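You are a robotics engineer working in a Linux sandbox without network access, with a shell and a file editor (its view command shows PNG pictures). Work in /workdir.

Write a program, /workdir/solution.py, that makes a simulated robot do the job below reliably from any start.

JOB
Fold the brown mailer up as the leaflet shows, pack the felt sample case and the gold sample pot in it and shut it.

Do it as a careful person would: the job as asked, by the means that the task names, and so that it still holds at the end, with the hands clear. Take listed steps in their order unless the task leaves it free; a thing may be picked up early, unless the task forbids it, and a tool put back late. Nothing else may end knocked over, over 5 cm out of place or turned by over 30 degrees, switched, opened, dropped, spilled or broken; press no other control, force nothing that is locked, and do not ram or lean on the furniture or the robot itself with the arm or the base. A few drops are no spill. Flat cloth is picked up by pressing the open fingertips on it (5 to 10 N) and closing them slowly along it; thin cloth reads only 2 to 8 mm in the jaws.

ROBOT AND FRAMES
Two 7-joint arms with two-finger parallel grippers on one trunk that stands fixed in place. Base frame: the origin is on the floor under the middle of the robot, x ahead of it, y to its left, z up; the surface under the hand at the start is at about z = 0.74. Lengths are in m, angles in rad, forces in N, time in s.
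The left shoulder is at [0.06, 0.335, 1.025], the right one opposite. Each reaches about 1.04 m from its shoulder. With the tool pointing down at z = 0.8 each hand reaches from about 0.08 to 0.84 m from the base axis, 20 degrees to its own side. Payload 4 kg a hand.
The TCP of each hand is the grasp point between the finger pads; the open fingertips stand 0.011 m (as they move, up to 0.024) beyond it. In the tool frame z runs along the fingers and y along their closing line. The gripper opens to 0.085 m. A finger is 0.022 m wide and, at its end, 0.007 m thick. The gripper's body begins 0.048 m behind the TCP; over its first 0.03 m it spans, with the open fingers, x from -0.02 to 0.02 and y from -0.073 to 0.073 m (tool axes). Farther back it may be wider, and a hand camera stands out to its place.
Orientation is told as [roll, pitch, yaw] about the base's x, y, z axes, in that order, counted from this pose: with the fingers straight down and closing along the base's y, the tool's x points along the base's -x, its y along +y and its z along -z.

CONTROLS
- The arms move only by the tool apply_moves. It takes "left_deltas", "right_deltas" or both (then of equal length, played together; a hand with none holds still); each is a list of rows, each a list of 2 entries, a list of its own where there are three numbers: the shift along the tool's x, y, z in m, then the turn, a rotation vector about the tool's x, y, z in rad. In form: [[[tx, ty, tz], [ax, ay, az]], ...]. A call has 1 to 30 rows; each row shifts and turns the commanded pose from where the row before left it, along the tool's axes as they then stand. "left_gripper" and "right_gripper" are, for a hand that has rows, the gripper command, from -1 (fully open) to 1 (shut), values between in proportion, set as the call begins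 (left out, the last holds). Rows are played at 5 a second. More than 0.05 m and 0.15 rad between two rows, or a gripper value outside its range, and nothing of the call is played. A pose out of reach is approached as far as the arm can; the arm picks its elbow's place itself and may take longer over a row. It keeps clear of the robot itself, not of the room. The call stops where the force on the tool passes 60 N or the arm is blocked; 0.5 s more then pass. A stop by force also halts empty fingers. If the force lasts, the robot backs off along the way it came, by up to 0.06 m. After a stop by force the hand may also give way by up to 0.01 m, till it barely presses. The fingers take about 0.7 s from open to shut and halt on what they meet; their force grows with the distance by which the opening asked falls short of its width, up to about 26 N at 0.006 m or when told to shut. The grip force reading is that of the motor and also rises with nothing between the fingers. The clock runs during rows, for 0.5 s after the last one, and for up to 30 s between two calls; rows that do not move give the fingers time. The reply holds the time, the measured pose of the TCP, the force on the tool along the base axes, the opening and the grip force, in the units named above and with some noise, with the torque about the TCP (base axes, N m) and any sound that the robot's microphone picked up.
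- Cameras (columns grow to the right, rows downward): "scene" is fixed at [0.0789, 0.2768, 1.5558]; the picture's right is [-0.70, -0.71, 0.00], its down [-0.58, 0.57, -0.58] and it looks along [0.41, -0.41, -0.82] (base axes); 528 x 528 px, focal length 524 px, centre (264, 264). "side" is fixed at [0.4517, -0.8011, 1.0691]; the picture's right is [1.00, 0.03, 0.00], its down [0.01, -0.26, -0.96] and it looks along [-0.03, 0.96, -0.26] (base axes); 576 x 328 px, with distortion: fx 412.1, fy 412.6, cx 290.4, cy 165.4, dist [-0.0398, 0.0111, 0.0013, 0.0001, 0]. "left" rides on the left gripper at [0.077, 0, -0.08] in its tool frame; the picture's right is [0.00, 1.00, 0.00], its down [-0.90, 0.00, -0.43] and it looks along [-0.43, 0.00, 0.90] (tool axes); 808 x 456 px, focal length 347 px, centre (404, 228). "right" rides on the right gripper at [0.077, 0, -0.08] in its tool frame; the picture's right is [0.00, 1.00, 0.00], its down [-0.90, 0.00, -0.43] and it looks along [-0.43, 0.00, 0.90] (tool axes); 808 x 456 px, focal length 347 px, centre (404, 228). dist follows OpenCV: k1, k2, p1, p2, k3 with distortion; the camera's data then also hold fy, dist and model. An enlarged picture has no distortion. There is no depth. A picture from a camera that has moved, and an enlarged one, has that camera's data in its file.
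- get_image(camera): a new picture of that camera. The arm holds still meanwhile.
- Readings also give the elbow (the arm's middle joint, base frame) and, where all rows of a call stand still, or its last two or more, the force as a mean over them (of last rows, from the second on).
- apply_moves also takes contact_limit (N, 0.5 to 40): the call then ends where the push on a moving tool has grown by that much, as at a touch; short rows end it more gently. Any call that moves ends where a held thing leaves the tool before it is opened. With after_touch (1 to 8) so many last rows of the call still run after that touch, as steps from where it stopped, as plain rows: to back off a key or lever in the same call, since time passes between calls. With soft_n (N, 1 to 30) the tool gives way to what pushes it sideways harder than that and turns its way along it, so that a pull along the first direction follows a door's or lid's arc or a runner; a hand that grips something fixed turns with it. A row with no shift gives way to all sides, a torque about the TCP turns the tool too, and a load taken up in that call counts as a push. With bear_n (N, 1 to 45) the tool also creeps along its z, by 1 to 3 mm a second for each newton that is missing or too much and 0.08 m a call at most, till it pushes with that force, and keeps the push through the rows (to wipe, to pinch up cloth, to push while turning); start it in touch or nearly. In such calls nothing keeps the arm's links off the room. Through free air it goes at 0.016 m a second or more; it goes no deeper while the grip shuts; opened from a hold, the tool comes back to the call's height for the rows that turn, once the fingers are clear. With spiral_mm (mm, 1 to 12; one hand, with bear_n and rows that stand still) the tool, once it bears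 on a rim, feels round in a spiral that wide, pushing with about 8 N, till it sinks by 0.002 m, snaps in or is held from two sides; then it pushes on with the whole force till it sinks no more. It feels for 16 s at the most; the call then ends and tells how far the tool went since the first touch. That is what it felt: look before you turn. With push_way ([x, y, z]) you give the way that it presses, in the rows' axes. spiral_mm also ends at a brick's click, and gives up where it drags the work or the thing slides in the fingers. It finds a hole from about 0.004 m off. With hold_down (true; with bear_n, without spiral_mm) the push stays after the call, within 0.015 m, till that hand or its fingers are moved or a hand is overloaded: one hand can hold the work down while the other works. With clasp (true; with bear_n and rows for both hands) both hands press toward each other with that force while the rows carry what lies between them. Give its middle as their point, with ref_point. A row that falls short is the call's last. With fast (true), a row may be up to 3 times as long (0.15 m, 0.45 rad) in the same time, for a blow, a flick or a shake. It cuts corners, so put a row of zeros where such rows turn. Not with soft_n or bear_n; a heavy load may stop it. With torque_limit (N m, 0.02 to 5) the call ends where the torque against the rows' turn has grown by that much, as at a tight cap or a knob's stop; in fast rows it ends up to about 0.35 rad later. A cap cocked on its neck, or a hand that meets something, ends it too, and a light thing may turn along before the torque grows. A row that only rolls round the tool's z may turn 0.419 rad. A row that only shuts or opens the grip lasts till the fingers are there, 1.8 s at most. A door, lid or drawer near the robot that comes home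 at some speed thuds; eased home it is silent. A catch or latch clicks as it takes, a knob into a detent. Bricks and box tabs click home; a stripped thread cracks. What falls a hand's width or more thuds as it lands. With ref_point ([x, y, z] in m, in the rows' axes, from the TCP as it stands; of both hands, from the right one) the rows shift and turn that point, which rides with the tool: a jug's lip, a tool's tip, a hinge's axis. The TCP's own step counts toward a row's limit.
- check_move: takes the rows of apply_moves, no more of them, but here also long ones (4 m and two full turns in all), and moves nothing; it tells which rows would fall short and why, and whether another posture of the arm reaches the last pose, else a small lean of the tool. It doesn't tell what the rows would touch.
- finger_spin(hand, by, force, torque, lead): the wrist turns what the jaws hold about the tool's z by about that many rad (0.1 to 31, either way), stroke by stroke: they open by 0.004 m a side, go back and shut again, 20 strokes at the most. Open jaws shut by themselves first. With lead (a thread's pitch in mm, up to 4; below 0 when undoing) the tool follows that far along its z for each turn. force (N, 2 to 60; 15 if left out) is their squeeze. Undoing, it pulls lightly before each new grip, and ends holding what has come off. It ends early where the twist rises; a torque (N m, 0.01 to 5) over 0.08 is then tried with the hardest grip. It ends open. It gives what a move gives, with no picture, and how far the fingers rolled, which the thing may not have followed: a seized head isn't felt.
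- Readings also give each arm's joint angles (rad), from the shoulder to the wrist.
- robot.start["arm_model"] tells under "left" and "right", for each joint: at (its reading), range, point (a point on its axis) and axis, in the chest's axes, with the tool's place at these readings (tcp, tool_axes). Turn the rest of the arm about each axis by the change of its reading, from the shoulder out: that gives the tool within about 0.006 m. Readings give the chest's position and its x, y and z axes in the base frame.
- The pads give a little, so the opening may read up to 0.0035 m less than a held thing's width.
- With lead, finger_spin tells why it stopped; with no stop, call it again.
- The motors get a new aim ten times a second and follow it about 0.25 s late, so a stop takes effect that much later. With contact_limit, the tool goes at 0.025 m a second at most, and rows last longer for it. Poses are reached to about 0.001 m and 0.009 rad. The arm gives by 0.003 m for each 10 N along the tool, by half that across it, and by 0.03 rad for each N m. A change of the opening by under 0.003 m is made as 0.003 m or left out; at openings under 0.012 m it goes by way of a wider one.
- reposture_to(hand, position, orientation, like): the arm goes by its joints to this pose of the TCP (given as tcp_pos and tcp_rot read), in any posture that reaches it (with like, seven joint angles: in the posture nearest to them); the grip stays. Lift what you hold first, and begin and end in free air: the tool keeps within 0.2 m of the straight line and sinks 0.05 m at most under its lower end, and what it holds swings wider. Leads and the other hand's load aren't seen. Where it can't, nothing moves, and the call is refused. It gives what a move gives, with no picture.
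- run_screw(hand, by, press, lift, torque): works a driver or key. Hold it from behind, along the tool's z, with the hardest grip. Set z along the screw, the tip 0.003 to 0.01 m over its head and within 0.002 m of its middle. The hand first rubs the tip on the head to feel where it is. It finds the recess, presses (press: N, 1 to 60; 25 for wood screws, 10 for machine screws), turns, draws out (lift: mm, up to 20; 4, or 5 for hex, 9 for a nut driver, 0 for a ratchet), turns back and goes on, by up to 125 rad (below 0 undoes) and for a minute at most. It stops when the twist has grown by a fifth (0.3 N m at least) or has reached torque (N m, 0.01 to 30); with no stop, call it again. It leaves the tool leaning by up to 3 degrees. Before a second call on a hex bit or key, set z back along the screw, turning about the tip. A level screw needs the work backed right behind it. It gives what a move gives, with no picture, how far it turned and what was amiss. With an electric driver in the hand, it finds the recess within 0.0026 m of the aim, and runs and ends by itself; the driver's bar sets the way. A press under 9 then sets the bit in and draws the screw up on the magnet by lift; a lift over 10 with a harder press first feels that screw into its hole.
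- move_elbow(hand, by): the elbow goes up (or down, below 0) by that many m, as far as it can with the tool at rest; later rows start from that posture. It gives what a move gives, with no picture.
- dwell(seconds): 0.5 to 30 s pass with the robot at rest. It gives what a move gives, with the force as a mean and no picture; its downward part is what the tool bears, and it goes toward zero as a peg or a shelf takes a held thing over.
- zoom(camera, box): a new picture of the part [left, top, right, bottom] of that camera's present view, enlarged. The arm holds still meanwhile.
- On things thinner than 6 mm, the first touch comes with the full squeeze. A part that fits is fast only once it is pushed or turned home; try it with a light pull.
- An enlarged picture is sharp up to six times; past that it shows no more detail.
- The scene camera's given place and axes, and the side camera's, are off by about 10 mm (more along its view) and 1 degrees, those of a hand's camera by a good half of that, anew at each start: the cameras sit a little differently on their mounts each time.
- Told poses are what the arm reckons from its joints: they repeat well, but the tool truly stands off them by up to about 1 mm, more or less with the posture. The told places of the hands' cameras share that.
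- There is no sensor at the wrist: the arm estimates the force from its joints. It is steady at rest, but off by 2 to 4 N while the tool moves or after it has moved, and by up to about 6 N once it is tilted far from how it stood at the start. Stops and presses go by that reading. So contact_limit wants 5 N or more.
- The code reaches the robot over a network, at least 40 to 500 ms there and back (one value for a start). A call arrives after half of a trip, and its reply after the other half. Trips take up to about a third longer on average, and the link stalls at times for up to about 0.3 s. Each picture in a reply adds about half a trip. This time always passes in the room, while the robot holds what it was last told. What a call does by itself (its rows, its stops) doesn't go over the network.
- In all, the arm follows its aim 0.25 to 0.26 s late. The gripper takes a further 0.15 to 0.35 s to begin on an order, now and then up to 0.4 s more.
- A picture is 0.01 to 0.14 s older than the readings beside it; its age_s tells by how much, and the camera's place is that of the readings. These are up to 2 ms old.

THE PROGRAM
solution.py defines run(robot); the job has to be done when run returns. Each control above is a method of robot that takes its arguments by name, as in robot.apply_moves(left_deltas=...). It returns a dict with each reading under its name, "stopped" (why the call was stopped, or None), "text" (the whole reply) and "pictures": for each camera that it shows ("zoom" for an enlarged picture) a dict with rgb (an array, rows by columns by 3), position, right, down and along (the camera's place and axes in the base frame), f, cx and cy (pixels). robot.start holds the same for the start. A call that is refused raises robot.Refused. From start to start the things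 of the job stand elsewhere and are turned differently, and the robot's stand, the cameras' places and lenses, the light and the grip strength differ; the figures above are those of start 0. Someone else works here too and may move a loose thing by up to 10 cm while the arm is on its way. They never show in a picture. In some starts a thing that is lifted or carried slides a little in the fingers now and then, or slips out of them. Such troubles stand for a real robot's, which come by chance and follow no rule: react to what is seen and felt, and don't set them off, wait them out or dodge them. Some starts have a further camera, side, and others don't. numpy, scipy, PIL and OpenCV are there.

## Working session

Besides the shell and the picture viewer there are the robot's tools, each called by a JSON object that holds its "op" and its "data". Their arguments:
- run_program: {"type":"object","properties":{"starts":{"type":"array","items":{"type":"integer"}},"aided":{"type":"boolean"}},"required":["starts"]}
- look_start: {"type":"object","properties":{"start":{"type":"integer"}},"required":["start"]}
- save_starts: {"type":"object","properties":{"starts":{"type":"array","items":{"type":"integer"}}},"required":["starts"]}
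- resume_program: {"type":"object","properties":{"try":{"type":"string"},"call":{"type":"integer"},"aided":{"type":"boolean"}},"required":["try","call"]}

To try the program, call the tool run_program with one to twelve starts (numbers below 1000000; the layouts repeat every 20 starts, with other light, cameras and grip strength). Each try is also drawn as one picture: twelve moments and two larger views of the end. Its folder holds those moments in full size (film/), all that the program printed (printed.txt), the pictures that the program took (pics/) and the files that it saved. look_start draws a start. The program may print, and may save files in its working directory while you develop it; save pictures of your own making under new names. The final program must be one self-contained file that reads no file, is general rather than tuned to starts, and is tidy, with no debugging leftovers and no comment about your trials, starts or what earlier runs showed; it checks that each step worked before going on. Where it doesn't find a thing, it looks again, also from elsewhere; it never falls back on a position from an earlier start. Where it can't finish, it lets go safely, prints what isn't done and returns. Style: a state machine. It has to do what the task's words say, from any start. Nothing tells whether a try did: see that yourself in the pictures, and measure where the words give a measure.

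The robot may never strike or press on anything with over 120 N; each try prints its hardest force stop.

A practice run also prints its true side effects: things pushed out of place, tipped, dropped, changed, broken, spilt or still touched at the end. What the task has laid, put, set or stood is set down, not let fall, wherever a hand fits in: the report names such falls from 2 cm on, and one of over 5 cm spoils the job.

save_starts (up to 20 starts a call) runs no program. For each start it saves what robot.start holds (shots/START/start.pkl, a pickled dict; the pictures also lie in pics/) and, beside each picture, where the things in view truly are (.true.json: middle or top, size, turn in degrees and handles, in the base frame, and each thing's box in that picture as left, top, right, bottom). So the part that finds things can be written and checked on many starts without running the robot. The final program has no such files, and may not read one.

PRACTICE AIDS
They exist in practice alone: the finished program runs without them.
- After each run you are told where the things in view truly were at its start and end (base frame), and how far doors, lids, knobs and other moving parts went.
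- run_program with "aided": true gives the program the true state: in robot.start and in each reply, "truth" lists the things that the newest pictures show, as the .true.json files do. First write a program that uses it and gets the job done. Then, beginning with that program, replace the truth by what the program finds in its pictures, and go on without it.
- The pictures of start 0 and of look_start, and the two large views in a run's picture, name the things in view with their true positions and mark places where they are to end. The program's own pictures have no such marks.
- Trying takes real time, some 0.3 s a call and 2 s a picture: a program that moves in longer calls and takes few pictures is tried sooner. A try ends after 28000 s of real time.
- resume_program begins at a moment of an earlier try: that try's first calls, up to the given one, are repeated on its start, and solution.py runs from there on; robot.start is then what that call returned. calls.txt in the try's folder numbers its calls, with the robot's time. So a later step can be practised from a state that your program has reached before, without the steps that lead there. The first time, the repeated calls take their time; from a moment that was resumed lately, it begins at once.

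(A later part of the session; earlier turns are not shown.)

```bash
cd /workdir; cat dev/fold.py
```

```text
# ---------------------------------------------------------------- folding
# The mailer's frame: x along the front wall, y toward the lid, z up from the table (mm).

CARD = 2.8
HALF_X, HALF_Y, WALL, LID = 93.2, 56.5, 59.2, 109.3
FRONT, INWARD, BACK, OUTWARD = -90, -180, -270, -360      # where a hand's camera stands
AT_FRONT = (115, -75, 160), FRONT, (0, 0)                 # stations: fingertips, spin and lean of a waiting hand
AT_BACK = (175, -55, 150), BACK, (14, -18)
BESIDE = (195, 0, 150), OUTWARD, (14, 0)
ABOVE = (190, 0, 250), OUTWARD, (15, 0)
SIDE_X, SIDE_WIDTH = 89.8, 9.6                            # the middle and the thickness of a finished side wall
PUSHES = 9.5, 12, 14.5                                    # how far a pad is pushed into a flap's edge
OVERSHOOT = np.array([0.25, 0.25, 0.5])


class Flap:
    """A panel that lies flat beyond a crease: a point of the crease, the way out, its length."""

    def __init__(self, crease, outward, length=0.0):
        self.crease, self.outward, self.length = np.array(crease, float), np.array(outward, float), length

    def point(self, angle, radius, below=CARD / 2):
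        """A point of its underside when it is raised by this angle."""
        out = radius * cos(angle) + below * sin(angle)
        return np.array([*(self.crease + out * self.outward), CARD / 2 + radius * sin(angle) - below * cos(angle)])


class Folder:
    """The moves that fold the mailer."""

    def __init__(self, arms):
        self.arms = arms
        self.frame, self.holder, self.held, self.clamper = None, None, None, None

    def note(self, tag):
        pass

    def at(self, hand, *where, **more):
        return hand.place(self.frame, *where, **more)

    def park(self, stations, frame=None):
        """Takes hands to stations at their sides of the mailer, from where their cameras see it."""
        def pose(hand, station, spin=None):
            return hand.place(frame, station[0], spin or station[1], station[2], width=0)
        frame = frame or self.frame
        for hand in stations:
            self.release(hand)
        stations = {hand: at for hand, at in stations.items() if abs(hand.aim - pose(hand, at)).max() > 12}
        for hand, station in stations.items():
            if station is not AT_FRONT and hand.spin_in(frame) > -135:
                self.arms.travel({hand: [pose(hand, AT_FRONT, hand.spin_in(frame)), pose(hand, AT_FRONT, BACK), pose(hand, AT_BACK)]})
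                if hand is self.arms.left:
                    self.arms.tuck_elbow()
        self.arms.travel({hand: pose(hand, station) for hand, station in stations.items() if station is not AT_FRONT})
        for hand, station in stations.items():
            if station is AT_FRONT:
                self.arms.travel({hand: [pose(hand, station, hand.spin_in(frame)), pose(hand, station)]})

    def hold(self, hand, spot, spin, lean, width):
        """Presses the blank on the table with the fingertips."""
        if self.holder is hand and self.held[0] == spot:
            return
        self.release(hand)
        above = self.at(hand, (spot[0], spot[1] + 1.2 * min(lean[1], 0), 95), spin, lean, width=width)
        self.arms.travel({hand: [above, self.at(hand, (*spot, 16), spin, lean, width=width)]}, {hand: width})
        if not self.arms.touch(hand, 25) or hand.pose[2] > self.at(hand, (*spot, 9), spin, lean)[2] + width / 2 * sin(abs(lean[1])):
            raise Trouble("the holding hand does not find the blank")
        self.holder, self.held = hand, (spot, above)
        self.arms.bear(hand, 32)

    def hold_base(self, hand, spot=(25, -10), lean=(12, -3)):
        self.hold(hand, spot, FRONT, lean, 0)

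    def release(self, hand):
        """Takes a hand off the mailer, if it holds it."""
        if self.holder is hand:
            self.holder = None
            self.arms.ease_off(hand, 45)
            self.arms.travel({hand: self.held[1]})
        if self.clamper is hand:
            self.clamper = None
            self.unclamp(hand)

    def slide(self, goal, pairs):
        """Both hands press a fingertip on the blank and take it toward the goal. It lags, so they overshoot."""
        def pose(hand, frame, z):
            return hand.place(square_frame(*frame.world((*spots[hand], 0))[:2]), (0, 0, z), OUTWARD, (6, 0), width=0)
        start, hands = self.frame.pose, self.arms.hands
        way = (goal.pose - start) * (1 + OVERSHOOT) * min(1, 45 / max(abs(goal.yaw - start[2]), 1))
        frames = [table_frame(start + way * [min(1, 2 * t), min(1, 2 * t), t]) for t in np.linspace(0, 1, 7)[1:]]
        ends = max((pair[::k] for pair in pairs for k in (1, -1)), key=lambda pair: np.subtract(*pair) @ frames[2].axes[1, :2])
        spots, heights = dict(zip(hands, ends)), {}
        self.arms.travel({h: [pose(h, self.frame, z) for z in (110, 14)] for h in hands}, {h: 0 for h in hands})
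        for hand in hands:
            if not self.arms.touch(hand):
                raise Trouble("a fingertip does not find the blank")
            heights[hand] = hand.pose[2] - pose(hand, self.frame, 0)[2]
        self.arms.move({h: pose(h, self.frame, heights[h] - 5) for h in hands}, step=5)
        self.arms.move({h: [pose(h, frame, heights[h] - 5) for frame in frames] for h in hands}, step=14)
        self.arms.move({h: h.shifted(z=12) for h in hands})
        self.arms.travel({h: h.shifted(z=120) for h in hands}, {h: 60 for h in hands})
        self.frame = table_frame(start + way / (1 + OVERSHOOT))

    def lift(self, hand, flap, spin, push):
        """Presses a finger pad against the flap's edge and swings the edge off the table."""
        def pose(a, radius):
            return self.at(hand, flap.point(a, radius), spin, 4 * flap.outward, (*(OPEN / 2 * flap.outward), 0), width=OPEN)
        start = pose(0, flap.length + 7)
        self.arms.travel({hand: [start + [0, 0, z, 0, 0, 0] for z in (75, 12)]}, {hand: OPEN})
        touched = self.arms.touch(hand, 16)
        level = np.array([0, 0, hand.aim[2] - 0.5 - start[2] if touched else -1.5, 0, 0, 0])
        if level[2] > 6:
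            raise Trouble("the fingers meet something above the table")
        arc = [pose(a, flap.length - push * min(1, 0.5 + a / 16)) + level for a in (0, 2, 5, 8, 14, *np.linspace(22, 68, 6))]
        self.arms.move({hand: [start + level] + arc}, step=7)
        self.note("lifted")
        self.arms.move({hand: [pose(a, flap.length + 8) for a in (60, 45)]}, step=20)

    def crease(self, hand, pose, start):
        """Pushes a wall nearly flat on the base, so that it springs back to upright."""
        self.arms.move({hand: [pose(a) for a in (*range(start, 151, 15), 163)]}, step=12)
        self.arms.press_to(hand, pose(163))
        self.note("creased")
        self.arms.move({hand: [pose(a) for a in (140, 115, 90, 70)]}, step=20)

    def loosen_front(self, hand, push):
        self.lift(hand, Flap((28, -HALF_Y), (0, -1), 58.6), OUTWARD, push)
        self.arms.move({hand: hand.shifted(z=45)})

    def take_flap(self, hand, flap, spin, grip):
        """Sets a flap ajar, brings one finger under it, sets it upright and pinches it."""
        def pose(out, z):
            return self.at(hand, (*(flap.crease + out * flap.outward), z), spin, 12 * flap.outward, (*(30 * flap.outward), 0), width=60)
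        for push in PUSHES:
            self.lift(hand, flap, spin, push)
            self.arms.move({hand: [pose(flap.length + 9, 45), pose(flap.length + 4, 6)]}, {hand: 60})
            self.arms.move({hand: [pose(flap.length - 13, 14), pose(flap.length - 24, 20)]}, step=8)
            self.arms.move({hand: [grip] * 2}, {hand: 0}, step=5)
            self.note("pinched")
            if hand.pinches():
                return
            self.arms.move({hand: hand.shifted(z=50)}, {hand: 40})
        raise Trouble("a flap does not come off the table")

    def swing_lid(self, hand, holder):
        """Swings the lid and the back wall over by the tuck flap, far enough to get behind them."""
        def grip(back, tip, pull=0):
            root = Flap((20, HALF_Y), (0, 1)).point(back, WALL + LID + pull, 0)
            return self.at(hand, root + [0, 22 * cos(back + tip), 22 * sin(back + tip)], OUTWARD,
                           (0, 90 - back - tip), width=CARD)
        self.arms.travel({hand: self.at(hand, (120, 210, 120), OUTWARD)})
        self.take_flap(hand, Flap((20, HALF_Y + WALL + LID), (0, 1), 52.5), OUTWARD, grip(0, 78))
        self.hold_side(holder)
        self.arms.move({hand: [grip(b, 78 - 0.8 * b, min(b / 15, 3)) for b in range(10, 131, 10)]}, step=25)
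        self.note("swung")
        self.arms.move({hand: [grip(b, 0.6 * (85 - b), 0) for b in (115, 100, 80, 64)]}, step=25)
        self.arms.move({}, {hand: 40})
        self.arms.travel({hand: [hand.drawn_back(60), self.at(hand, (200, 130, 230), OUTWARD, (10, 0))]})

    def hold_side(self, hand):
        self.hold(hand, (185, 0), OUTWARD, (14, 0), 50)

    def back_wall(self, hand):
        def pose(at, lean):
            return self.at(hand, at, BACK, (0, lean), (0, -11, 0), width=0)
        flap = Flap((-10, HALF_Y), (0, 1))
        self.arms.move({hand: [pose((60, 200, 260), 10), pose((0, 170, 100), 25), pose((-10, 135, 36), 30)]}, {hand: 0})
        self.note("behind")
        self.crease(hand, lambda a: pose(flap.point(a, 48), np.interp(a, (90, 150), (28, 10))), 60)
        self.arms.travel({hand: [pose((0, 130, 60), 25), pose((215, 125, 120), 10), self.at(hand, (225, 0, 150), BACK, width=0)]})

    def front_wall(self, hand):
        def pose(at):
            return self.at(hand, at, OUTWARD, (10, -6), (0, 6.7, 0), width=0)
        flap = Flap((32, -HALF_Y), (0, -1), 58.6)
        self.arms.travel({hand: [pose((60, -132, 95)), pose((32, -128, 8))]}, {hand: 0})
        self.note("behind")
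        self.arms.move({hand: pose((32, -108, 8))}, step=12)
        self.crease(hand, lambda a: pose(flap.point(a, 48)), 30)
        self.arms.travel({hand: pose((32, -100, 95))})

    def sweep_ear(self, hand, way, spin, low, angles, outward, backward):
        """Sweeps an ear inward, pushing low and sliding upward, so that its wall does not tip over."""
        self.arms.move({hand: [
            self.at(hand, (90 + 38 * cos(a), way * (HALF_Y - 38 * sin(a)), low + np.interp(a, (0, 120), (0, 12))), spin,
                    (np.interp(a, angles, outward), np.interp(a, angles, backward)), width=0)
            for a in range(-75, 121, 15)]}, step=15)
        self.note("ear")

    def back_ear(self, hand):
        def pose(at, lean):
            return self.at(hand, at, OUTWARD, lean, width=0)
        self.arms.travel({hand: [pose((150, -70, 95), (15, 0)), pose((165, 10, 50), (30, 0)), pose((152, 112, 16), (30, 14)),
                                 pose((98, 116, 11), (12, 24))]}, {hand: 0})
        self.sweep_ear(hand, 1, OUTWARD, 11, (-75, -40, -15, 10, 45, 90), (10, 16, 27, 32, 34, 36), (24, 24, 16, 4, -10, -22))
        self.arms.move({hand: [pose((100, 10, 23), (36, -22)), pose((160, -20, 70), (10, -10))]})

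    def front_ear(self, hand):
        def pose(at, lean):
            return self.at(hand, at, BACK, lean, width=0)
        self.arms.travel({hand: [pose((160, -60, 95), (8, -10)), pose((110, -118, 95), (6, -6)), pose((94, -114, 9), (6, -8))]}, {hand: 0})
        self.sweep_ear(hand, -1, BACK, 7, (-45, 0, 90), (6, 12, 22), (-8, -10, -16))
        self.arms.move({hand: [pose((100, -12, 19), (20, -16)), pose((160, -20, 70), (8, -12))]})

    def raise_side(self, hand):
        """Pulls the outer wall up by the inner one, then clamps the narrow top strip and breaks its crease."""
        outer, inner = Flap((HALF_X, -12), (1, 0)), Flap((159.1, -12), (1, 0), 57.2)

        def grip(angle, radius, up, lean=0, inward=0):
            at = outer.point(angle, radius, 0) + up * np.array([sin(lean), 0, cos(lean)]) - [inward, 0, 0]
            return self.at(hand, at, BACK, (lean, np.interp(angle, (0, 45), (-4, -10))), width=CARD)
        self.take_flap(hand, inner, BACK, grip(0, 66, 27))
        self.arms.move({hand: [grip(a, 66, 27 - a / 45, max(0, a - 60) * 0.6) for a in range(15, 91, 15)]}, step=15)
        self.note("raised")
        self.arms.move({hand: grip(90, 66, 25, 18, 9)}, {hand: 8}, step=4)
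        self.arms.move({hand: [grip(90, 66, 9, 18, 6), grip(90, 59.1, 2.5, 6, 3.5)]}, step=6)
        self.arms.move({hand: [grip(90, 59.1, 2.5, 4)] * 4}, {hand: 0})
        self.note("regrip")
        self.arms.move({hand: [grip(a, 59.1, 2.5, -0.15 * (90 - a)) for a in range(78, 17, -12)]}, step=10)
        self.note("bent")
        self.arms.move({hand: [hand.aim] * 2 + [grip(50, 59.1, 25), grip(55, 59.1, 75)]}, {hand: 40}, step=20)

    def roll_side(self, hand):
        """The inner finger rolls the inner wall over and down while the outer one backs the outer wall."""
        self.arms.move({hand: self.at(hand, (205, -12, 115), BACK, (18, 0), width=48)}, {hand: 48})
        for inner, outer in (((186, 62), (231, 44)), ((150, 72), (193, 52)), ((112, 82), (154, 60)), ((78, 73), (120, 49)),
                             ((58, 66), (99, 42)), ((57, 56), (96, 42)), ((60, 38), (95.5, 34)), ((62, 22), (95.5, 22)),
                             ((72, 25), (95.5, 25)), ((82, 29), (95.5, 29))):
            self.astride(hand, inner, outer)
            self.note("roll")

    def astride(self, hand, inner, outer):
        """Puts one fingertip inside the side wall and one outside it, each at its (x, z)."""
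        gap = np.subtract(outer, inner)
        width, (x, z) = np.hypot(*gap), np.add(inner, outer) / 2
        lean = np.degrees(np.arctan2(-gap[1], gap[0]))
        tilt = min(0, -24 + 0.45 * lean + 0.2 * max(x - 90, 0))
        self.arms.move({hand: self.at(hand, (x, -19, z), BACK, (lean, tilt), width=width)}, {hand: width}, step=10)

    def seat_tabs(self, hand, helper):
        """One hand keeps the inner wall upright while the other presses the wall's top. Tells whether the tabs clicked."""
        def press(x, z):
            return self.at(helper, (-x, 28, z), FRONT, (np.interp(x, (-20, 70), (20, 50)), -14), (7, 0, -1), width=0)

        def cage(shut):
            pose = self.at(hand, (SIDE_X + (0 if shut else 1.5), -19, 29), BACK, (0, -24), width=SIDE_WIDTH if shut else 14)
            self.arms.move({hand: [pose] * 3}, {hand: 0 if shut else 14})
        self.arms.clicks = 0
        cage(True)
        self.note("shut")
        cage(False)
        self.holder = None
        self.arms.ease_off(helper, 45)
        self.arms.travel({helper: [press(-20, 75), press(25, 84), press(65, 78), press(88.5, 73)]})
        self.arms.touch(helper, 14)
        for force in (22, 27, 32, 37, 37):
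            latched = self.arms.clicks
            self.arms.bear(helper, 27 if latched else force)
            self.note("press")
            cage(True)
            cage(False)
            if latched:
                break
        cage(True)
        self.arms.ease_off(helper, 10)
        self.arms.travel({helper: [press(65, 76), press(25, 84), press(-20, 100)]})
        self.unclamp(hand)
        return self.arms.clicks > 0

    def clamp(self, hand):
        """Holds the tray by a side wall."""
        def pose(x, z):
            return self.at(hand, (x, -16 - 0.5 * (z - 24), z), BACK, (0, -26), width=SIDE_WIDTH)
        if self.clamper is hand:
            return
        self.arms.travel({hand: [pose(130, 100), pose(SIDE_X, 85)]}, {hand: 34}, step=25)
        free = self.arms.move({hand: pose(SIDE_X, 24)}, step=5, contact_limit=10)
        if free:
            self.arms.move({hand: [hand.aim] * 3}, {hand: 0})
        if not free or abs(hand.opening - SIDE_WIDTH) > 3.5:
            raise Trouble("the side wall is not between the fingers")
        self.clamper = hand

    def carry(self, hand, goal):
        """Takes the tray to another place."""
        self.clamp(hand)
        self.frame = goal
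        self.arms.move({hand: self.at(hand, (SIDE_X, -16, 24), BACK, (0, -26), width=SIDE_WIDTH)}, step=12, swing=3)

    def unclamp(self, hand):
        self.arms.move({}, {hand: 30})
        self.arms.travel({hand: [hand.drawn_back(70), self.at(hand, (160, -55, 120), BACK, (5, -15), width=0)]})

    def fold_wing(self, hand):
        """Sweeps a wing flat against the upright lid, so that it springs back to square."""
        def pose(angle, radius=38, up=0, push=0):
            lean = np.interp(angle, (0, 60, 110, 150), (28, 36, 36, 26)), np.interp(angle, (0, 45, 90, 150), (12, 4, -12, -20))
            z = np.interp(angle, (45, 130), (100, 116)) + up
            return self.at(hand, (82.1 + radius * cos(angle), HALF_Y + 2 + push - radius * sin(angle), z), BACK, lean, width=0)
        self.arms.travel({hand: [pose(10, 125, 40), pose(-30, 100), pose(-50, 50)]}, {hand: 0})
        self.note("behind")
        self.arms.move({hand: [pose(a) for a in range(-45, 151, 15)] + [pose(165, 40, 0, 24)]}, step=14)
        self.note("flat")
        self.arms.move({hand: [pose(135, 42), pose(105, 46), pose(80, 62), pose(50, 130, 30)]}, step=20)
        self.note("wing")

    def fold_tuck(self, hand, tilt):
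        """Pinches the tuck flap of a lid that tilts back so far, and bends it forward while the lid gives way."""
        def pose(back, lean, radius=16, width=CARD):
            at = (35, HALF_Y + 2 + LID * sin(back) - radius * sin(lean), 60.6 + LID * cos(back) + radius * cos(lean))
            spin, aslant = spin_and_lean(leaning((0, -lean)) @ leaning((12, 0)))
            return self.at(hand, at, OUTWARD + spin, aslant, width=width)
        self.arms.travel({hand: [self.at(hand, *ABOVE, width=0), pose(tilt, 8, 85, 60), pose(tilt, 8, 16, 60)]}, {hand: 60})
        self.arms.move({hand: [pose(tilt + 2, 8)] * 4}, {hand: 0})
        if not hand.pinches():
            raise Trouble("the tuck flap is not between the fingers")
        self.arms.move({hand: [pose(34 * t, 8 + 56 * t) for t in np.linspace(0.2, 1, 5)]}, step=12)
        self.note("tuck")
        self.arms.move({hand: [pose(22, 46), pose(8, 36)]}, step=20)
        self.arms.move({}, {hand: 40})
        self.arms.travel({hand: [hand.drawn_back(30), pose(4, 15, 85, 40), self.at(hand, *ABOVE, width=0)]})

    def back_stop(self, hand):
        """Sets the fingertips against the back wall, so that the tray can't slide away. Gives the way back."""
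        way = [self.at(hand, at, BACK, (lean, 12), (0, -11, 0), width=0) for at, lean in (
            ((165, 20, 110), 25), ((140, 85, 55), 36), ((35, 75, 48), 50), ((22, 59, 48), 50))]
        self.arms.travel({hand: way}, {hand: 0}, step=30)
        return way[-2::-1]

    def shut_lid(self, hand):
        """The front finger folds the tuck flap in and draws it down; the rear one follows on the lid."""
        def front(angle, radius, lean=0):
            at = -20, HALF_Y - radius * cos(angle), 60.6 + radius * sin(angle)
            return self.at(hand, at, OUTWARD, (0, lean), (0, -31, 0), width=62)

        def rear(y, z):
            return self.at(hand, (-20, y, z), OUTWARD, (0, -11), (0, OPEN / 2, 0), width=OPEN)
        self.arms.travel({hand: [front(94, 205), front(97, 160)]}, {hand: 62})
        self.arms.move({hand: [front(*way) for way in ((88, 134), (76, 124), (57, 124), (45, 122), (33, 112), (25, 104))]}, step=8)
        self.note("closing")
        stop = self.arms.other(hand)
        self.arms.press_to(hand, front(25, 104) + (stop.pose - stop.aim) * [1, 1, 0, 0, 0, 0], 14)
        self.note("bent")
        more = hand.aim - front(25, 104)
        self.arms.move({hand: [front(*way) + more for way in ((17, 104, -4), (9, 104, -8), (3, 105, -12))]}, step=6)
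        self.note("closing")
        self.arms.move({hand: [rear(12, 76)] * 2}, {hand: OPEN})
        self.arms.move({hand: [rear(8, 68), rear(4, 60)]}, step=4)
        self.note("pressed")
        self.arms.move({hand: [rear(4, 66), rear(4, 75)]}, step=3)
        self.arms.travel({hand: rear(4, 130)})

    def press_lid(self, hand):
        """Presses the lid's front edge home."""
        def pose(z):
            return self.at(hand, (0, -36, z), OUTWARD, width=0)
        self.arms.travel({hand: [pose(130), pose(85)]}, {hand: 0})
        self.arms.move({hand: pose(59)}, step=3, contact_limit=14)
        self.note("home")
        self.arms.travel({hand: [pose(70), pose(130)]}, step=15)
```

```bash
cd /workdir; cat dev/job.py
```

```text
# ---------------------------------------------------------------- the job

class Item:
    """A thing to pack: how to find it, its width in the fingers, and its place and the hand's spin in the tray."""

    def __init__(self, name, find, width, radius, spot, spin):
        self.name, self.find, self.width, self.radius, self.spot, self.spin = name, find, width, radius, spot, spin
        self.round = radius == width / 2
        self.pose, self.hand = None, None


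GRIP_Z = 5                       # of the fingertips over a thing's underside
WAYPOINT = 228, -45              # beside the tray, where a hand can roll freely
LOOKOUTS = (((150, -20, 265), FRONT, (10, -5)), ((165, 20, 265), BACK, (15, -12)), ((180, 30, 265), OUTWARD, (0, 0)),
            ((260, 150, 265), BACK, (0, 0)), ((280, -40, 265), BACK, (-5, -15)))
HAND_BALLS = [(82, 0, 112, 20), (60, 30, 165, 25), (60, -30, 165, 25), (-44, 0, 115, 18), (0, 0, 140, 40),
              (0, 62, 60, 16), (0, -62, 60, 16), (0, 58, 95, 16), (0, -58, 95, 16)]
FINISHED_SIDE = {"outer": 90, "top": 88, "inner": 92, "front ear": 90, "back ear": 90}


class Job:
    """The state machine. Each state looks first, does what is left of its step and checks the result."""

    def __init__(self, robot):
        self.robot, self.arms = robot, Arms(robot)
        self.folder, (self.left, self.right) = Folder(self.arms), self.arms.hands
        self.cameras = {hand: Camera() for hand in self.arms.hands}
        self.case = Item("felt sample case", find_case, 42, 36, (27, 0), -110)
        self.pot = Item("gold sample pot", find_pot, 44, 22, (37, 0), -142)
        self.angles, self.latched, self.carrying = {}, set(), None
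        self.chart = self.first = self.second = None
        left, right = self.arms.hands
        self.states = {  # state: (what it does, the state to go on from after trouble)
            "find the things": (self.survey, None),
            "make room": (self.make_room, None),
            "square the blank": (lambda: self.shift(self.first), None),
            "loosen the front wall": (self.loosen_front, "square the blank"),
            "raise the back wall": (self.raise_back, None),
            "move the blank to the work place": (lambda: self.shift(self.second), None),
            "raise the front wall": (self.raise_front, None),
            "fold the right ears in": (lambda: self.fold_ears(right), "raise the front wall"),
            "roll the right wall in": (lambda: self.fold_side(right), "raise the front wall"),
            "fold the left ears in": (lambda: self.fold_ears(left), None),
            "roll the left wall in": (lambda: self.fold_side(left), "fold the left ears in"),
            "pack the felt sample case": (lambda: self.pack(self.case), None),
            "pack the gold sample pot": (lambda: self.pack(self.pot), "pack the felt sample case"),
            "fold the wings in": (self.fold_wings, None),
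            "bend the tuck flap": (self.bend_tuck, None),
            "shut the lid": (self.shut, "fold the wings in")}

    def run(self):
        names, troubles = list(self.states), {}
        state = names[0]
        while state is not None:
            action, fallback = self.states[state]
            try:
                action()
                state = (names + [None])[names.index(state) + 1]
            except (Trouble, self.robot.Refused) as trouble:
                print(f"Trouble at '{state}': {trouble}")
                troubles[state] = troubles.get(state, 0) + 1
                self.retreat()
                if troubles[state] > 3:
                    print("Not done:", ", ".join(names[names.index(state):]) + ".")
                    return
                state = fallback or state
        print("Done: the mailer is folded, packed and shut.")

    def both(self, value):
        return dict.fromkeys(self.arms.hands, value)

    # -- looking

    def look(self, *hands):
        return [View(self.robot.get_image(camera=hand.name)["pictures"][hand.name], self.cameras[hand])
                for hand in hands or self.arms.hands]

    def look_from(self, frame, lookout):
        self.arms.travel({hand: hand.place(frame, *lookout, width=OPEN) for hand in self.arms.hands}, self.both(OPEN))
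        return self.look()

    def track(self, views, unsure):
        """Fits the mailer to these pictures; tells whether the fit is sound."""
        last, fits = self.folder.frame.pose, []
        for pose in last, search(views, self.angles, last, (120, 120, 36)):
            angles = gauge(views, pose, self.angles, unsure)
            loose = {name: 1.5 if name.split()[0] in self.latched and "wing" not in name else 5 for name in angles if angles[name]}
            fits.append(Fit(views, pose, angles, loose))
            if fits[0].sound and fits[0].bare < 0.01:
                break
        fit = max(fits, key=lambda fit: cover(views, fit.pose, fit.angles))
        if fit.sound:
            self.folder.frame, self.angles = table_frame(fit.pose), fit.angles
        return fit.sound

    def locate(self, *unsure):
        """Finds the mailer and the angles of these creases, from elsewhere if need be."""
        if self.track(self.look(), unsure):
            return
        if self.folder.holder or self.folder.clamper or self.carrying:
            raise Trouble("the mailer is not as expected")
        self.rise()
        frame, views = square_frame(*self.folder.frame.pose[:2]), []
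        for lookout in LOOKOUTS[1:]:
            views += self.look_from(frame, lookout)
            if self.track(views, unsure) or self.track(views, [name for name in PANELS if self.angles.get(name) or name in unsure]):
                return
        raise Trouble("the mailer is not in sight")

    def spot(self, item, views):
        """Takes a thing's pose from the nearest picture that shows it; tells whether one did."""
        finds = [(np.linalg.norm(view.position - [*pose[:2], TABLE]), view, pose) for view in views if (pose := item.find(view)) is not None]
        if finds:
            _, view, item.pose = min(finds, key=lambda find: find[0])
            if self.in_tray(item) and (pose := item.find(view, CARD)) is not None:
                item.pose = pose
        return bool(finds)

    def seek(self, item):
        self.rise()
        frame = square_frame(*self.folder.frame.pose[:2])
        if not any(self.spot(item, self.look_from(frame, LOOKOUTS[k])) for k in (4, 3, 1, 2, 0)):
            raise Trouble(f"the {item.name} is not in sight")

    def in_tray(self, item):
        return bool(self.latched) and (abs(self.folder.frame.local([*item.pose[:2], TABLE])[:2]) < (HALF_X, HALF_Y)).all()

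    # -- getting ready and getting out

    def ready(self, stations, *unsure):
        """Parks the hands, finds the mailer and, if it has strayed, brings it back to the work place."""
        self.folder.park(stations)
        self.locate(*unsure)
        if self.angles.get("back", 0) > 70 and self.strayed(self.second, 35, 10) and not self.folder.holder:
            self.shift(self.second)
        self.folder.park(stations)

    def strayed(self, goal, distance, angle):
        miss = self.folder.frame.pose - goal.pose
        return np.hypot(*miss[:2]) > distance or abs(miss[2]) > angle

    def expect(self, what, least):
        """Checks that these creases stand at these angles at least."""
        self.locate(*least)
        if any(self.angles[name] < angle for name, angle in least.items()):
            raise Trouble(f"{what} did not stay")

    def rise(self):
        """Takes both hands straight up, over the lid's height, and out to their sides."""
        frame = square_frame(*self.folder.frame.pose[:2])
        self.arms.travel({hand: hand.shifted(z=max(0, 255 - hand.tip_in(frame)[2])) for hand in self.arms.hands})
        for hand in self.arms.hands:
            spin = np.clip(hand.spin_in(frame), OUTWARD, FRONT)
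            self.arms.travel({hand: hand.place(frame, (150 if spin > -135 else 200, -50, 255), spin)})

    def retreat(self):
        """Sets down what is carried, lets go of the mailer and takes the hands clear."""
        self.folder.holder = self.folder.clamper = None
        for step in self.set_down, *(lambda hand=hand: self.let_go(hand) for hand in self.arms.hands), self.rise:
            try:
                step()
            except (Trouble, self.robot.Refused) as trouble:
                print("Trouble in letting go:", trouble)

    def let_go(self, hand):
        hand.aim = hand.pose.copy()
        if hand.opening > 1.3 and hand.width < 30:
            self.arms.move({hand: [hand.aim] * 2}, {hand: 30})
        if hand.tip_in(self.folder.frame)[2] < 230:
            self.arms.travel({hand: hand.drawn_back(50)}, step=20)

    def set_down(self):
        """Lowers a carried thing till it touches, and lets go of it."""
        if self.carrying:
            item, self.carrying = self.carrying, None
            hand = item.hand
            self.arms.move({hand: hand.shifted(z=GRIP_Z - 6 - hand.tip_in(self.folder.frame)[2])}, step=3, contact_limit=6)
            self.arms.move({hand: [hand.aim] * 3}, {hand: item.width + 8})
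            self.arms.travel({hand: hand.shifted(z=25)}, step=15)

    # -- the blank

    def survey(self):
        frame = square_frame(430, np.clip((self.left.pose[1] + self.right.pose[1]) / 2, -50, 40))
        self.folder.frame, views = frame, self.look()
        self.arms.raise_elbow()
        for count, lookout in enumerate(LOOKOUTS):
            views += self.look_from(frame, lookout)
            if count == 1:
                self.arms.tuck_elbow()
            if count >= 2:
                for camera in self.cameras.values():
                    camera.learn_card([view for view in views if view.camera is camera])
                for view in views:
                    view.forget()
                fit = Fit(views, search(views[-6:], {}, (450, 20, -90), (160, 240, 180)), {}, {}, list(self.cameras.values()))
                if fit.sound and all([self.spot(item, views) for item in (self.case, self.pot)]):
                    self.folder.frame = table_frame(fit.pose)
                    self.chart = Chart(views, fit.pose, [self.case.pose, self.pot.pose])
                    self.first, self.second = self.chart.places()
                    return
        raise Trouble("the mailer, the case and the pot are not all in sight")

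    def make_room(self):
        """Sets aside what lies where the blank will go."""
        swept = self.chart.swept(self.folder.frame.pose, self.first, self.second)
        for item, other in (self.pot, self.case), (self.case, self.pot):
            if swept[self.chart.index(item.pose[:2])] < item.radius + 10:
                hand = self.pick(item, self.second)
                goal = self.chart.parking(swept, item.pose, item.radius, other.pose, hand)
                self.arms.travel({hand: hand.shifted(*(goal - item.pose[:2]))}, step=20)
                self.check_grip(item)
                self.set_down()
                self.arms.travel({hand: hand.shifted(z=90)}, {hand: 76})
                item.pose[:2] = goal
                self.spot(item, self.look(hand))
                self.rise()

    def shift(self, goal):
        """Brings the mailer to this place."""
        for _ in range(7):
            if self.latched:
                self.folder.park(self.both(AT_BACK))
            elif self.right.tip_in(self.folder.frame)[2] > 200 or self.angles.get("back", 0) > 20:
                self.folder.park(self.both(BESIDE), square_frame(*self.folder.frame.pose[:2]))
            self.locate()
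            if not self.strayed(goal, 15, 4):
                return
            if self.latched:
                self.folder.carry(self.right, goal)
            elif self.angles.get("back", 0) > 20:
                self.folder.slide(goal, [((-180, -15), (180, -15))])
            else:
                self.folder.slide(goal, [((-120, 10), (120, 10)), ((0, -85), (0, 155))])
        raise Trouble("the mailer does not get to its place")

    def hold_flat(self):
        if not self.folder.holder:
            self.ready(self.both(BESIDE))
            if self.strayed(self.first, 25, 8):
                self.shift(self.first)
                self.ready(self.both(BESIDE))
        self.folder.hold(self.left, (5, 80), OUTWARD, (20, 0), OPEN)
        self.locate()

    def loosen_front(self):
        self.hold_flat()
        for push in PUSHES:
            self.folder.loosen_front(self.right, push)
            self.angles["front"] = 20
            self.ready({self.right: BESIDE}, "front")
            if self.angles["front"] > 14:
                return
        raise Trouble("the front wall does not come off the table")

    def raise_back(self):
        if not self.folder.holder:
            self.ready(self.both(BESIDE), "back", "tuck")
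        if self.angles.get("back", 0) < 40:
            self.hold_flat()
            self.folder.swing_lid(self.right, self.left)
            self.angles.update(back=58, tuck=5, lid=1)
            self.expect("the lid", {"back": 40})
        self.folder.hold_side(self.left)
        self.folder.back_wall(self.right)
        self.angles.update({"back": 89, "left back ear": -37, "right back ear": -37})
        self.expect("the back wall", {"back": 76})

    def raise_front(self):
        self.ready({self.right: BESIDE, self.left: AT_FRONT}, "front")
        if self.angles["front"] < 76:
            self.folder.hold_base(self.left, (50, 21), (14, -17))
            self.locate()
            self.folder.front_wall(self.right)
            self.angles.update({"front": 91, "left front ear": -43, "right front ear": -43})
            self.folder.park({self.right: BESIDE})
            self.expect("the front wall", {"front": 76})

    def hold_for(self, hand, station, *unsure):
        """Has the other hand hold the base down, while this one waits beside the mailer."""
        holder = self.arms.other(hand)
        if self.folder.holder is not holder:
            self.ready({hand: station, holder: AT_FRONT}, *unsure)
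        self.folder.hold_base(holder)
        self.ready({hand: station}, *unsure)

    def fold_ears(self, hand):
        back, front = hand.name + " back ear", hand.name + " front ear"
        self.hold_for(hand, BESIDE, back, front)
        if self.angles[back] < 45:
            self.folder.back_ear(hand)
            self.angles[back] = 68
        if self.angles[front] < 45:
            self.folder.front_ear(hand)
            self.angles[front] = 74
        self.folder.park({hand: AT_BACK})
        self.expect("an ear", {back: 40, front: 40})

    def fold_side(self, hand):
        outer, top, inner = (f"{hand.name} {name}" for name in ("outer", "top", "inner"))
        self.hold_for(hand, AT_BACK, outer, top, inner)
        if self.angles[top] < 25:
            self.folder.raise_side(hand)
            self.angles.update({outer: 25, top: 37, inner: 11})
        self.folder.roll_side(hand)
        clicked = self.folder.seat_tabs(hand, self.arms.other(hand))
        self.angles.update({f"{hand.name} {name}": angle for name, angle in FINISHED_SIDE.items()}, back=88, front=88)
        if not clicked:
            raise Trouble("the tabs did not click")
        self.latched.add(hand.name)

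    # -- the things

    def over(self, item, spin, z, width=None):
        """The pose of the item's hand over it. The hand leans a little toward its camera."""
        lean = turn([0, 0, spin - FRONT])[:2, :2] @ [0, -6]
        return item.hand.place(square_frame(*item.pose[:2]), (0, 0, z), spin, lean, width=item.width)

    def grip_spin(self, item, opening, liked):
        """The hand's spin, of those that fit the thing, that keeps clearest of all around it."""
        other = self.pot if item is self.case else self.case
        solids = solids_at(self.folder.frame.pose, self.angles)
        around = np.array([a + t * (b - a) for solid in solids for a in solid[::2] for b in solid[1::2] for t in np.linspace(0, 1, 9)])
        around = np.vstack([around[around[:, 2] > TABLE + 6], [(*(other.pose[:2] + other.radius * np.array([cos(a), sin(a)])), TABLE + 12) for a in range(0, 360, 20)]])
        balls = np.array(HAND_BALLS + [(0, k * (opening / 2 + 5), z, 10) for k in (1, -1) for z in (5, 20, 35)])

        def cost(spin):
            pose = self.over(item, spin, GRIP_Z)
            points = pose[:3] + (balls[:, :3] * [1, 1, -1] + [0, 0, 15]) @ tool_axes(pose).T
            gaps = np.linalg.norm(points[:, None] - around, axis=2).min(1) - balls[:, 3]
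            rooms = self.chart.room_at(points) - balls[:, 3]
            return 0.05 * abs(spin - liked) + np.clip(8 - gaps, 0, None).sum() + 0.1 * np.clip(8 - rooms, 0, 40).sum()
        along = item.hand.side * item.pose[2] + 90
        return min(range(-390, -99, 15) if item.round else [s for s in along + 180 * np.arange(-4, 3) if -400 < s < -95], key=cost)

    def route(self, item, frame, spin, z):
        """From beside the tray to a thing, round the tray's walls and lid."""
        x, y = (frame.local([*item.pose[:2], TABLE]) * [item.hand.side, 1, 1])[:2]
        corners = [] if self.in_tray(item) or not self.latched else [WAYPOINT, (max(x, WAYPOINT[0]), y)]
        end = self.over(item, spin, z)
        return [np.r_[item.hand.place(frame, (*corner, 0), spin)[:2], end[2:]] for corner in corners] + [end]

    def pick(self, item, frame):
        """Looks at a thing from above till it lies where it was seen, grips it and lifts it a little."""
        for _ in range(4):
            inside = self.in_tray(item)
            hand = item.hand = item.hand if inside and item.hand else self.left if item.pose[1] > frame.origin[1] else self.right
            floor, opening = (CARD, item.width + 14) if inside else (0, 76)
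            spin, seen = self.grip_spin(item, opening, item.spin if inside else INWARD), item.pose.copy()
            path = self.route(item, frame, spin, 110)
            if np.linalg.norm((path[-1] - hand.aim)[:3]) < 110:
                path = path[-1:]
            self.arms.travel({hand: [np.r_[path[0][:2], max(hand.aim[2], path[0][2]), hand.aim[3:]]] + path}, {hand: 76})
            if not self.spot(item, self.look(hand)):
                self.seek(item)
                continue
            turned = 0 if item.round else abs((item.pose[2] - seen[2] + 90) % 180 - 90)
            if np.linalg.norm((item.pose - seen)[:2]) < 5 and turned < 4:
                break
        else:
            raise Trouble(f"the {item.name} does not lie still in sight")
        spin += 0 if item.round else hand.side * ((item.pose[2] - seen[2] + 90) % 180 - 90)
        self.arms.travel({hand: self.over(item, spin, 70 if inside else 36)}, {hand: opening})
        if not self.arms.move({hand: self.over(item, spin, floor + GRIP_Z)}, step=5, contact_limit=8):
            raise Trouble(f"the fingers meet something beside the {item.name}")
        self.arms.move({hand: [hand.aim] * 4}, {hand: 0})
        self.carrying = item
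        self.arms.move({hand: hand.shifted(z=9)}, step=5)
        self.check_grip(item)
        self.folder.note("picked")
        return hand

    def check_grip(self, item):
        if abs(item.hand.opening - item.width) > 4:
            self.carrying = item if item.hand.opening > 8 else None
            raise Trouble(f"the {item.name} is not in the fingers")

    def packed(self, item):
        """Tells whether a thing lies at its place in the tray, or near it."""
        if not self.in_tray(item) or item.hand is None:
            return False
        x, y, _ = self.folder.frame.local([*item.pose[:2], TABLE])
        return abs(x * item.hand.side - item.spot[0]) < 10 and abs(y - item.spot[1]) < 10

    def pack(self, item):
        self.ready(self.both(AT_BACK))
        self.spot(item, self.look())
        if self.packed(item):
            return
        hand = self.pick(item, self.folder.frame)
        lean = turn([0, 0, item.spin - FRONT])[:2, :2] @ [0, -6]

        def pose(x, y, z):
            return self.folder.at(hand, (x, y, z), item.spin, lean, width=item.width)
        if not self.in_tray(item):
            spin = hand.spin_in(square_frame(0, 0))
            self.arms.travel({hand: self.route(item, self.folder.frame, spin, 26)[::-1] + [pose(*WAYPOINT, 26)]}, step=25)
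            self.check_grip(item)
            self.locate()
            self.arms.travel({hand: [pose(205, -25, 35), pose(160, -15, 84), pose(*item.spot, 84)]}, step=30)
            self.check_grip(item)
        self.arms.move({hand: pose(*item.spot, CARD + GRIP_Z + 10)}, step=20)
        self.set_down()
        self.arms.travel({hand: pose(*item.spot, 85)}, step=20)
        self.arms.travel({hand: pose(*item.spot, 120)}, {hand: 76})
        item.pose[:2] = hand.pose[:2]
        if not (self.spot(item, self.look(hand)) and self.packed(item)):
            raise Trouble(f"the {item.name} does not lie at its place")

    # -- the lid

    def fold_wings(self):
        wings = {hand: hand.name + " wing" for hand in (self.right, self.left)}
        self.ready(self.both(ABOVE), "lid", *wings.values())
        for hand, wing in wings.items():
            if self.angles[wing] < 76:
                self.ready(self.both(AT_BACK))
                self.folder.clamp(self.arms.other(hand))
                self.folder.fold_wing(hand)
                self.angles[wing] = 92
        self.folder.park(self.both(ABOVE))
        self.expect("a wing", dict.fromkeys(wings.values(), 76))

    def bend_tuck(self):
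        self.ready(self.both(ABOVE), "lid", "tuck")
        if self.angles["tuck"] < 30:
            self.ready({self.left: AT_BACK})
            self.folder.clamp(self.left)
            tuck = slabs(self.angles)[list(PANELS).index("tuck")].mean(0)
            self.folder.fold_tuck(self.right, np.degrees(np.arctan2(tuck[1] - HALF_Y, tuck[2] - WALL)))
            self.angles.update(tuck=45, lid=-8)
            self.folder.park(self.both(ABOVE))
            self.expect("the tuck flap", {"tuck": 30})

    def shut(self):
        self.ready({self.left: AT_BACK, self.right: ABOVE})
        way_back = self.folder.back_stop(self.left)
        if not self.track(self.look(), ()):
            raise Trouble("the mailer is not as expected")
        self.folder.shut_lid(self.right)
        self.arms.travel({self.left: way_back})
        self.angles.update(lid=86, tuck=93, back=90)
        self.ready(self.both(BESIDE), "lid")
        if self.angles["lid"] > 65:
            self.folder.press_lid(self.right)
            self.angles["lid"] = 89
            self.folder.park({self.right: BESIDE})
        self.expect("the lid", {"lid": 80})


def run(robot):
    Job(robot).run()
```

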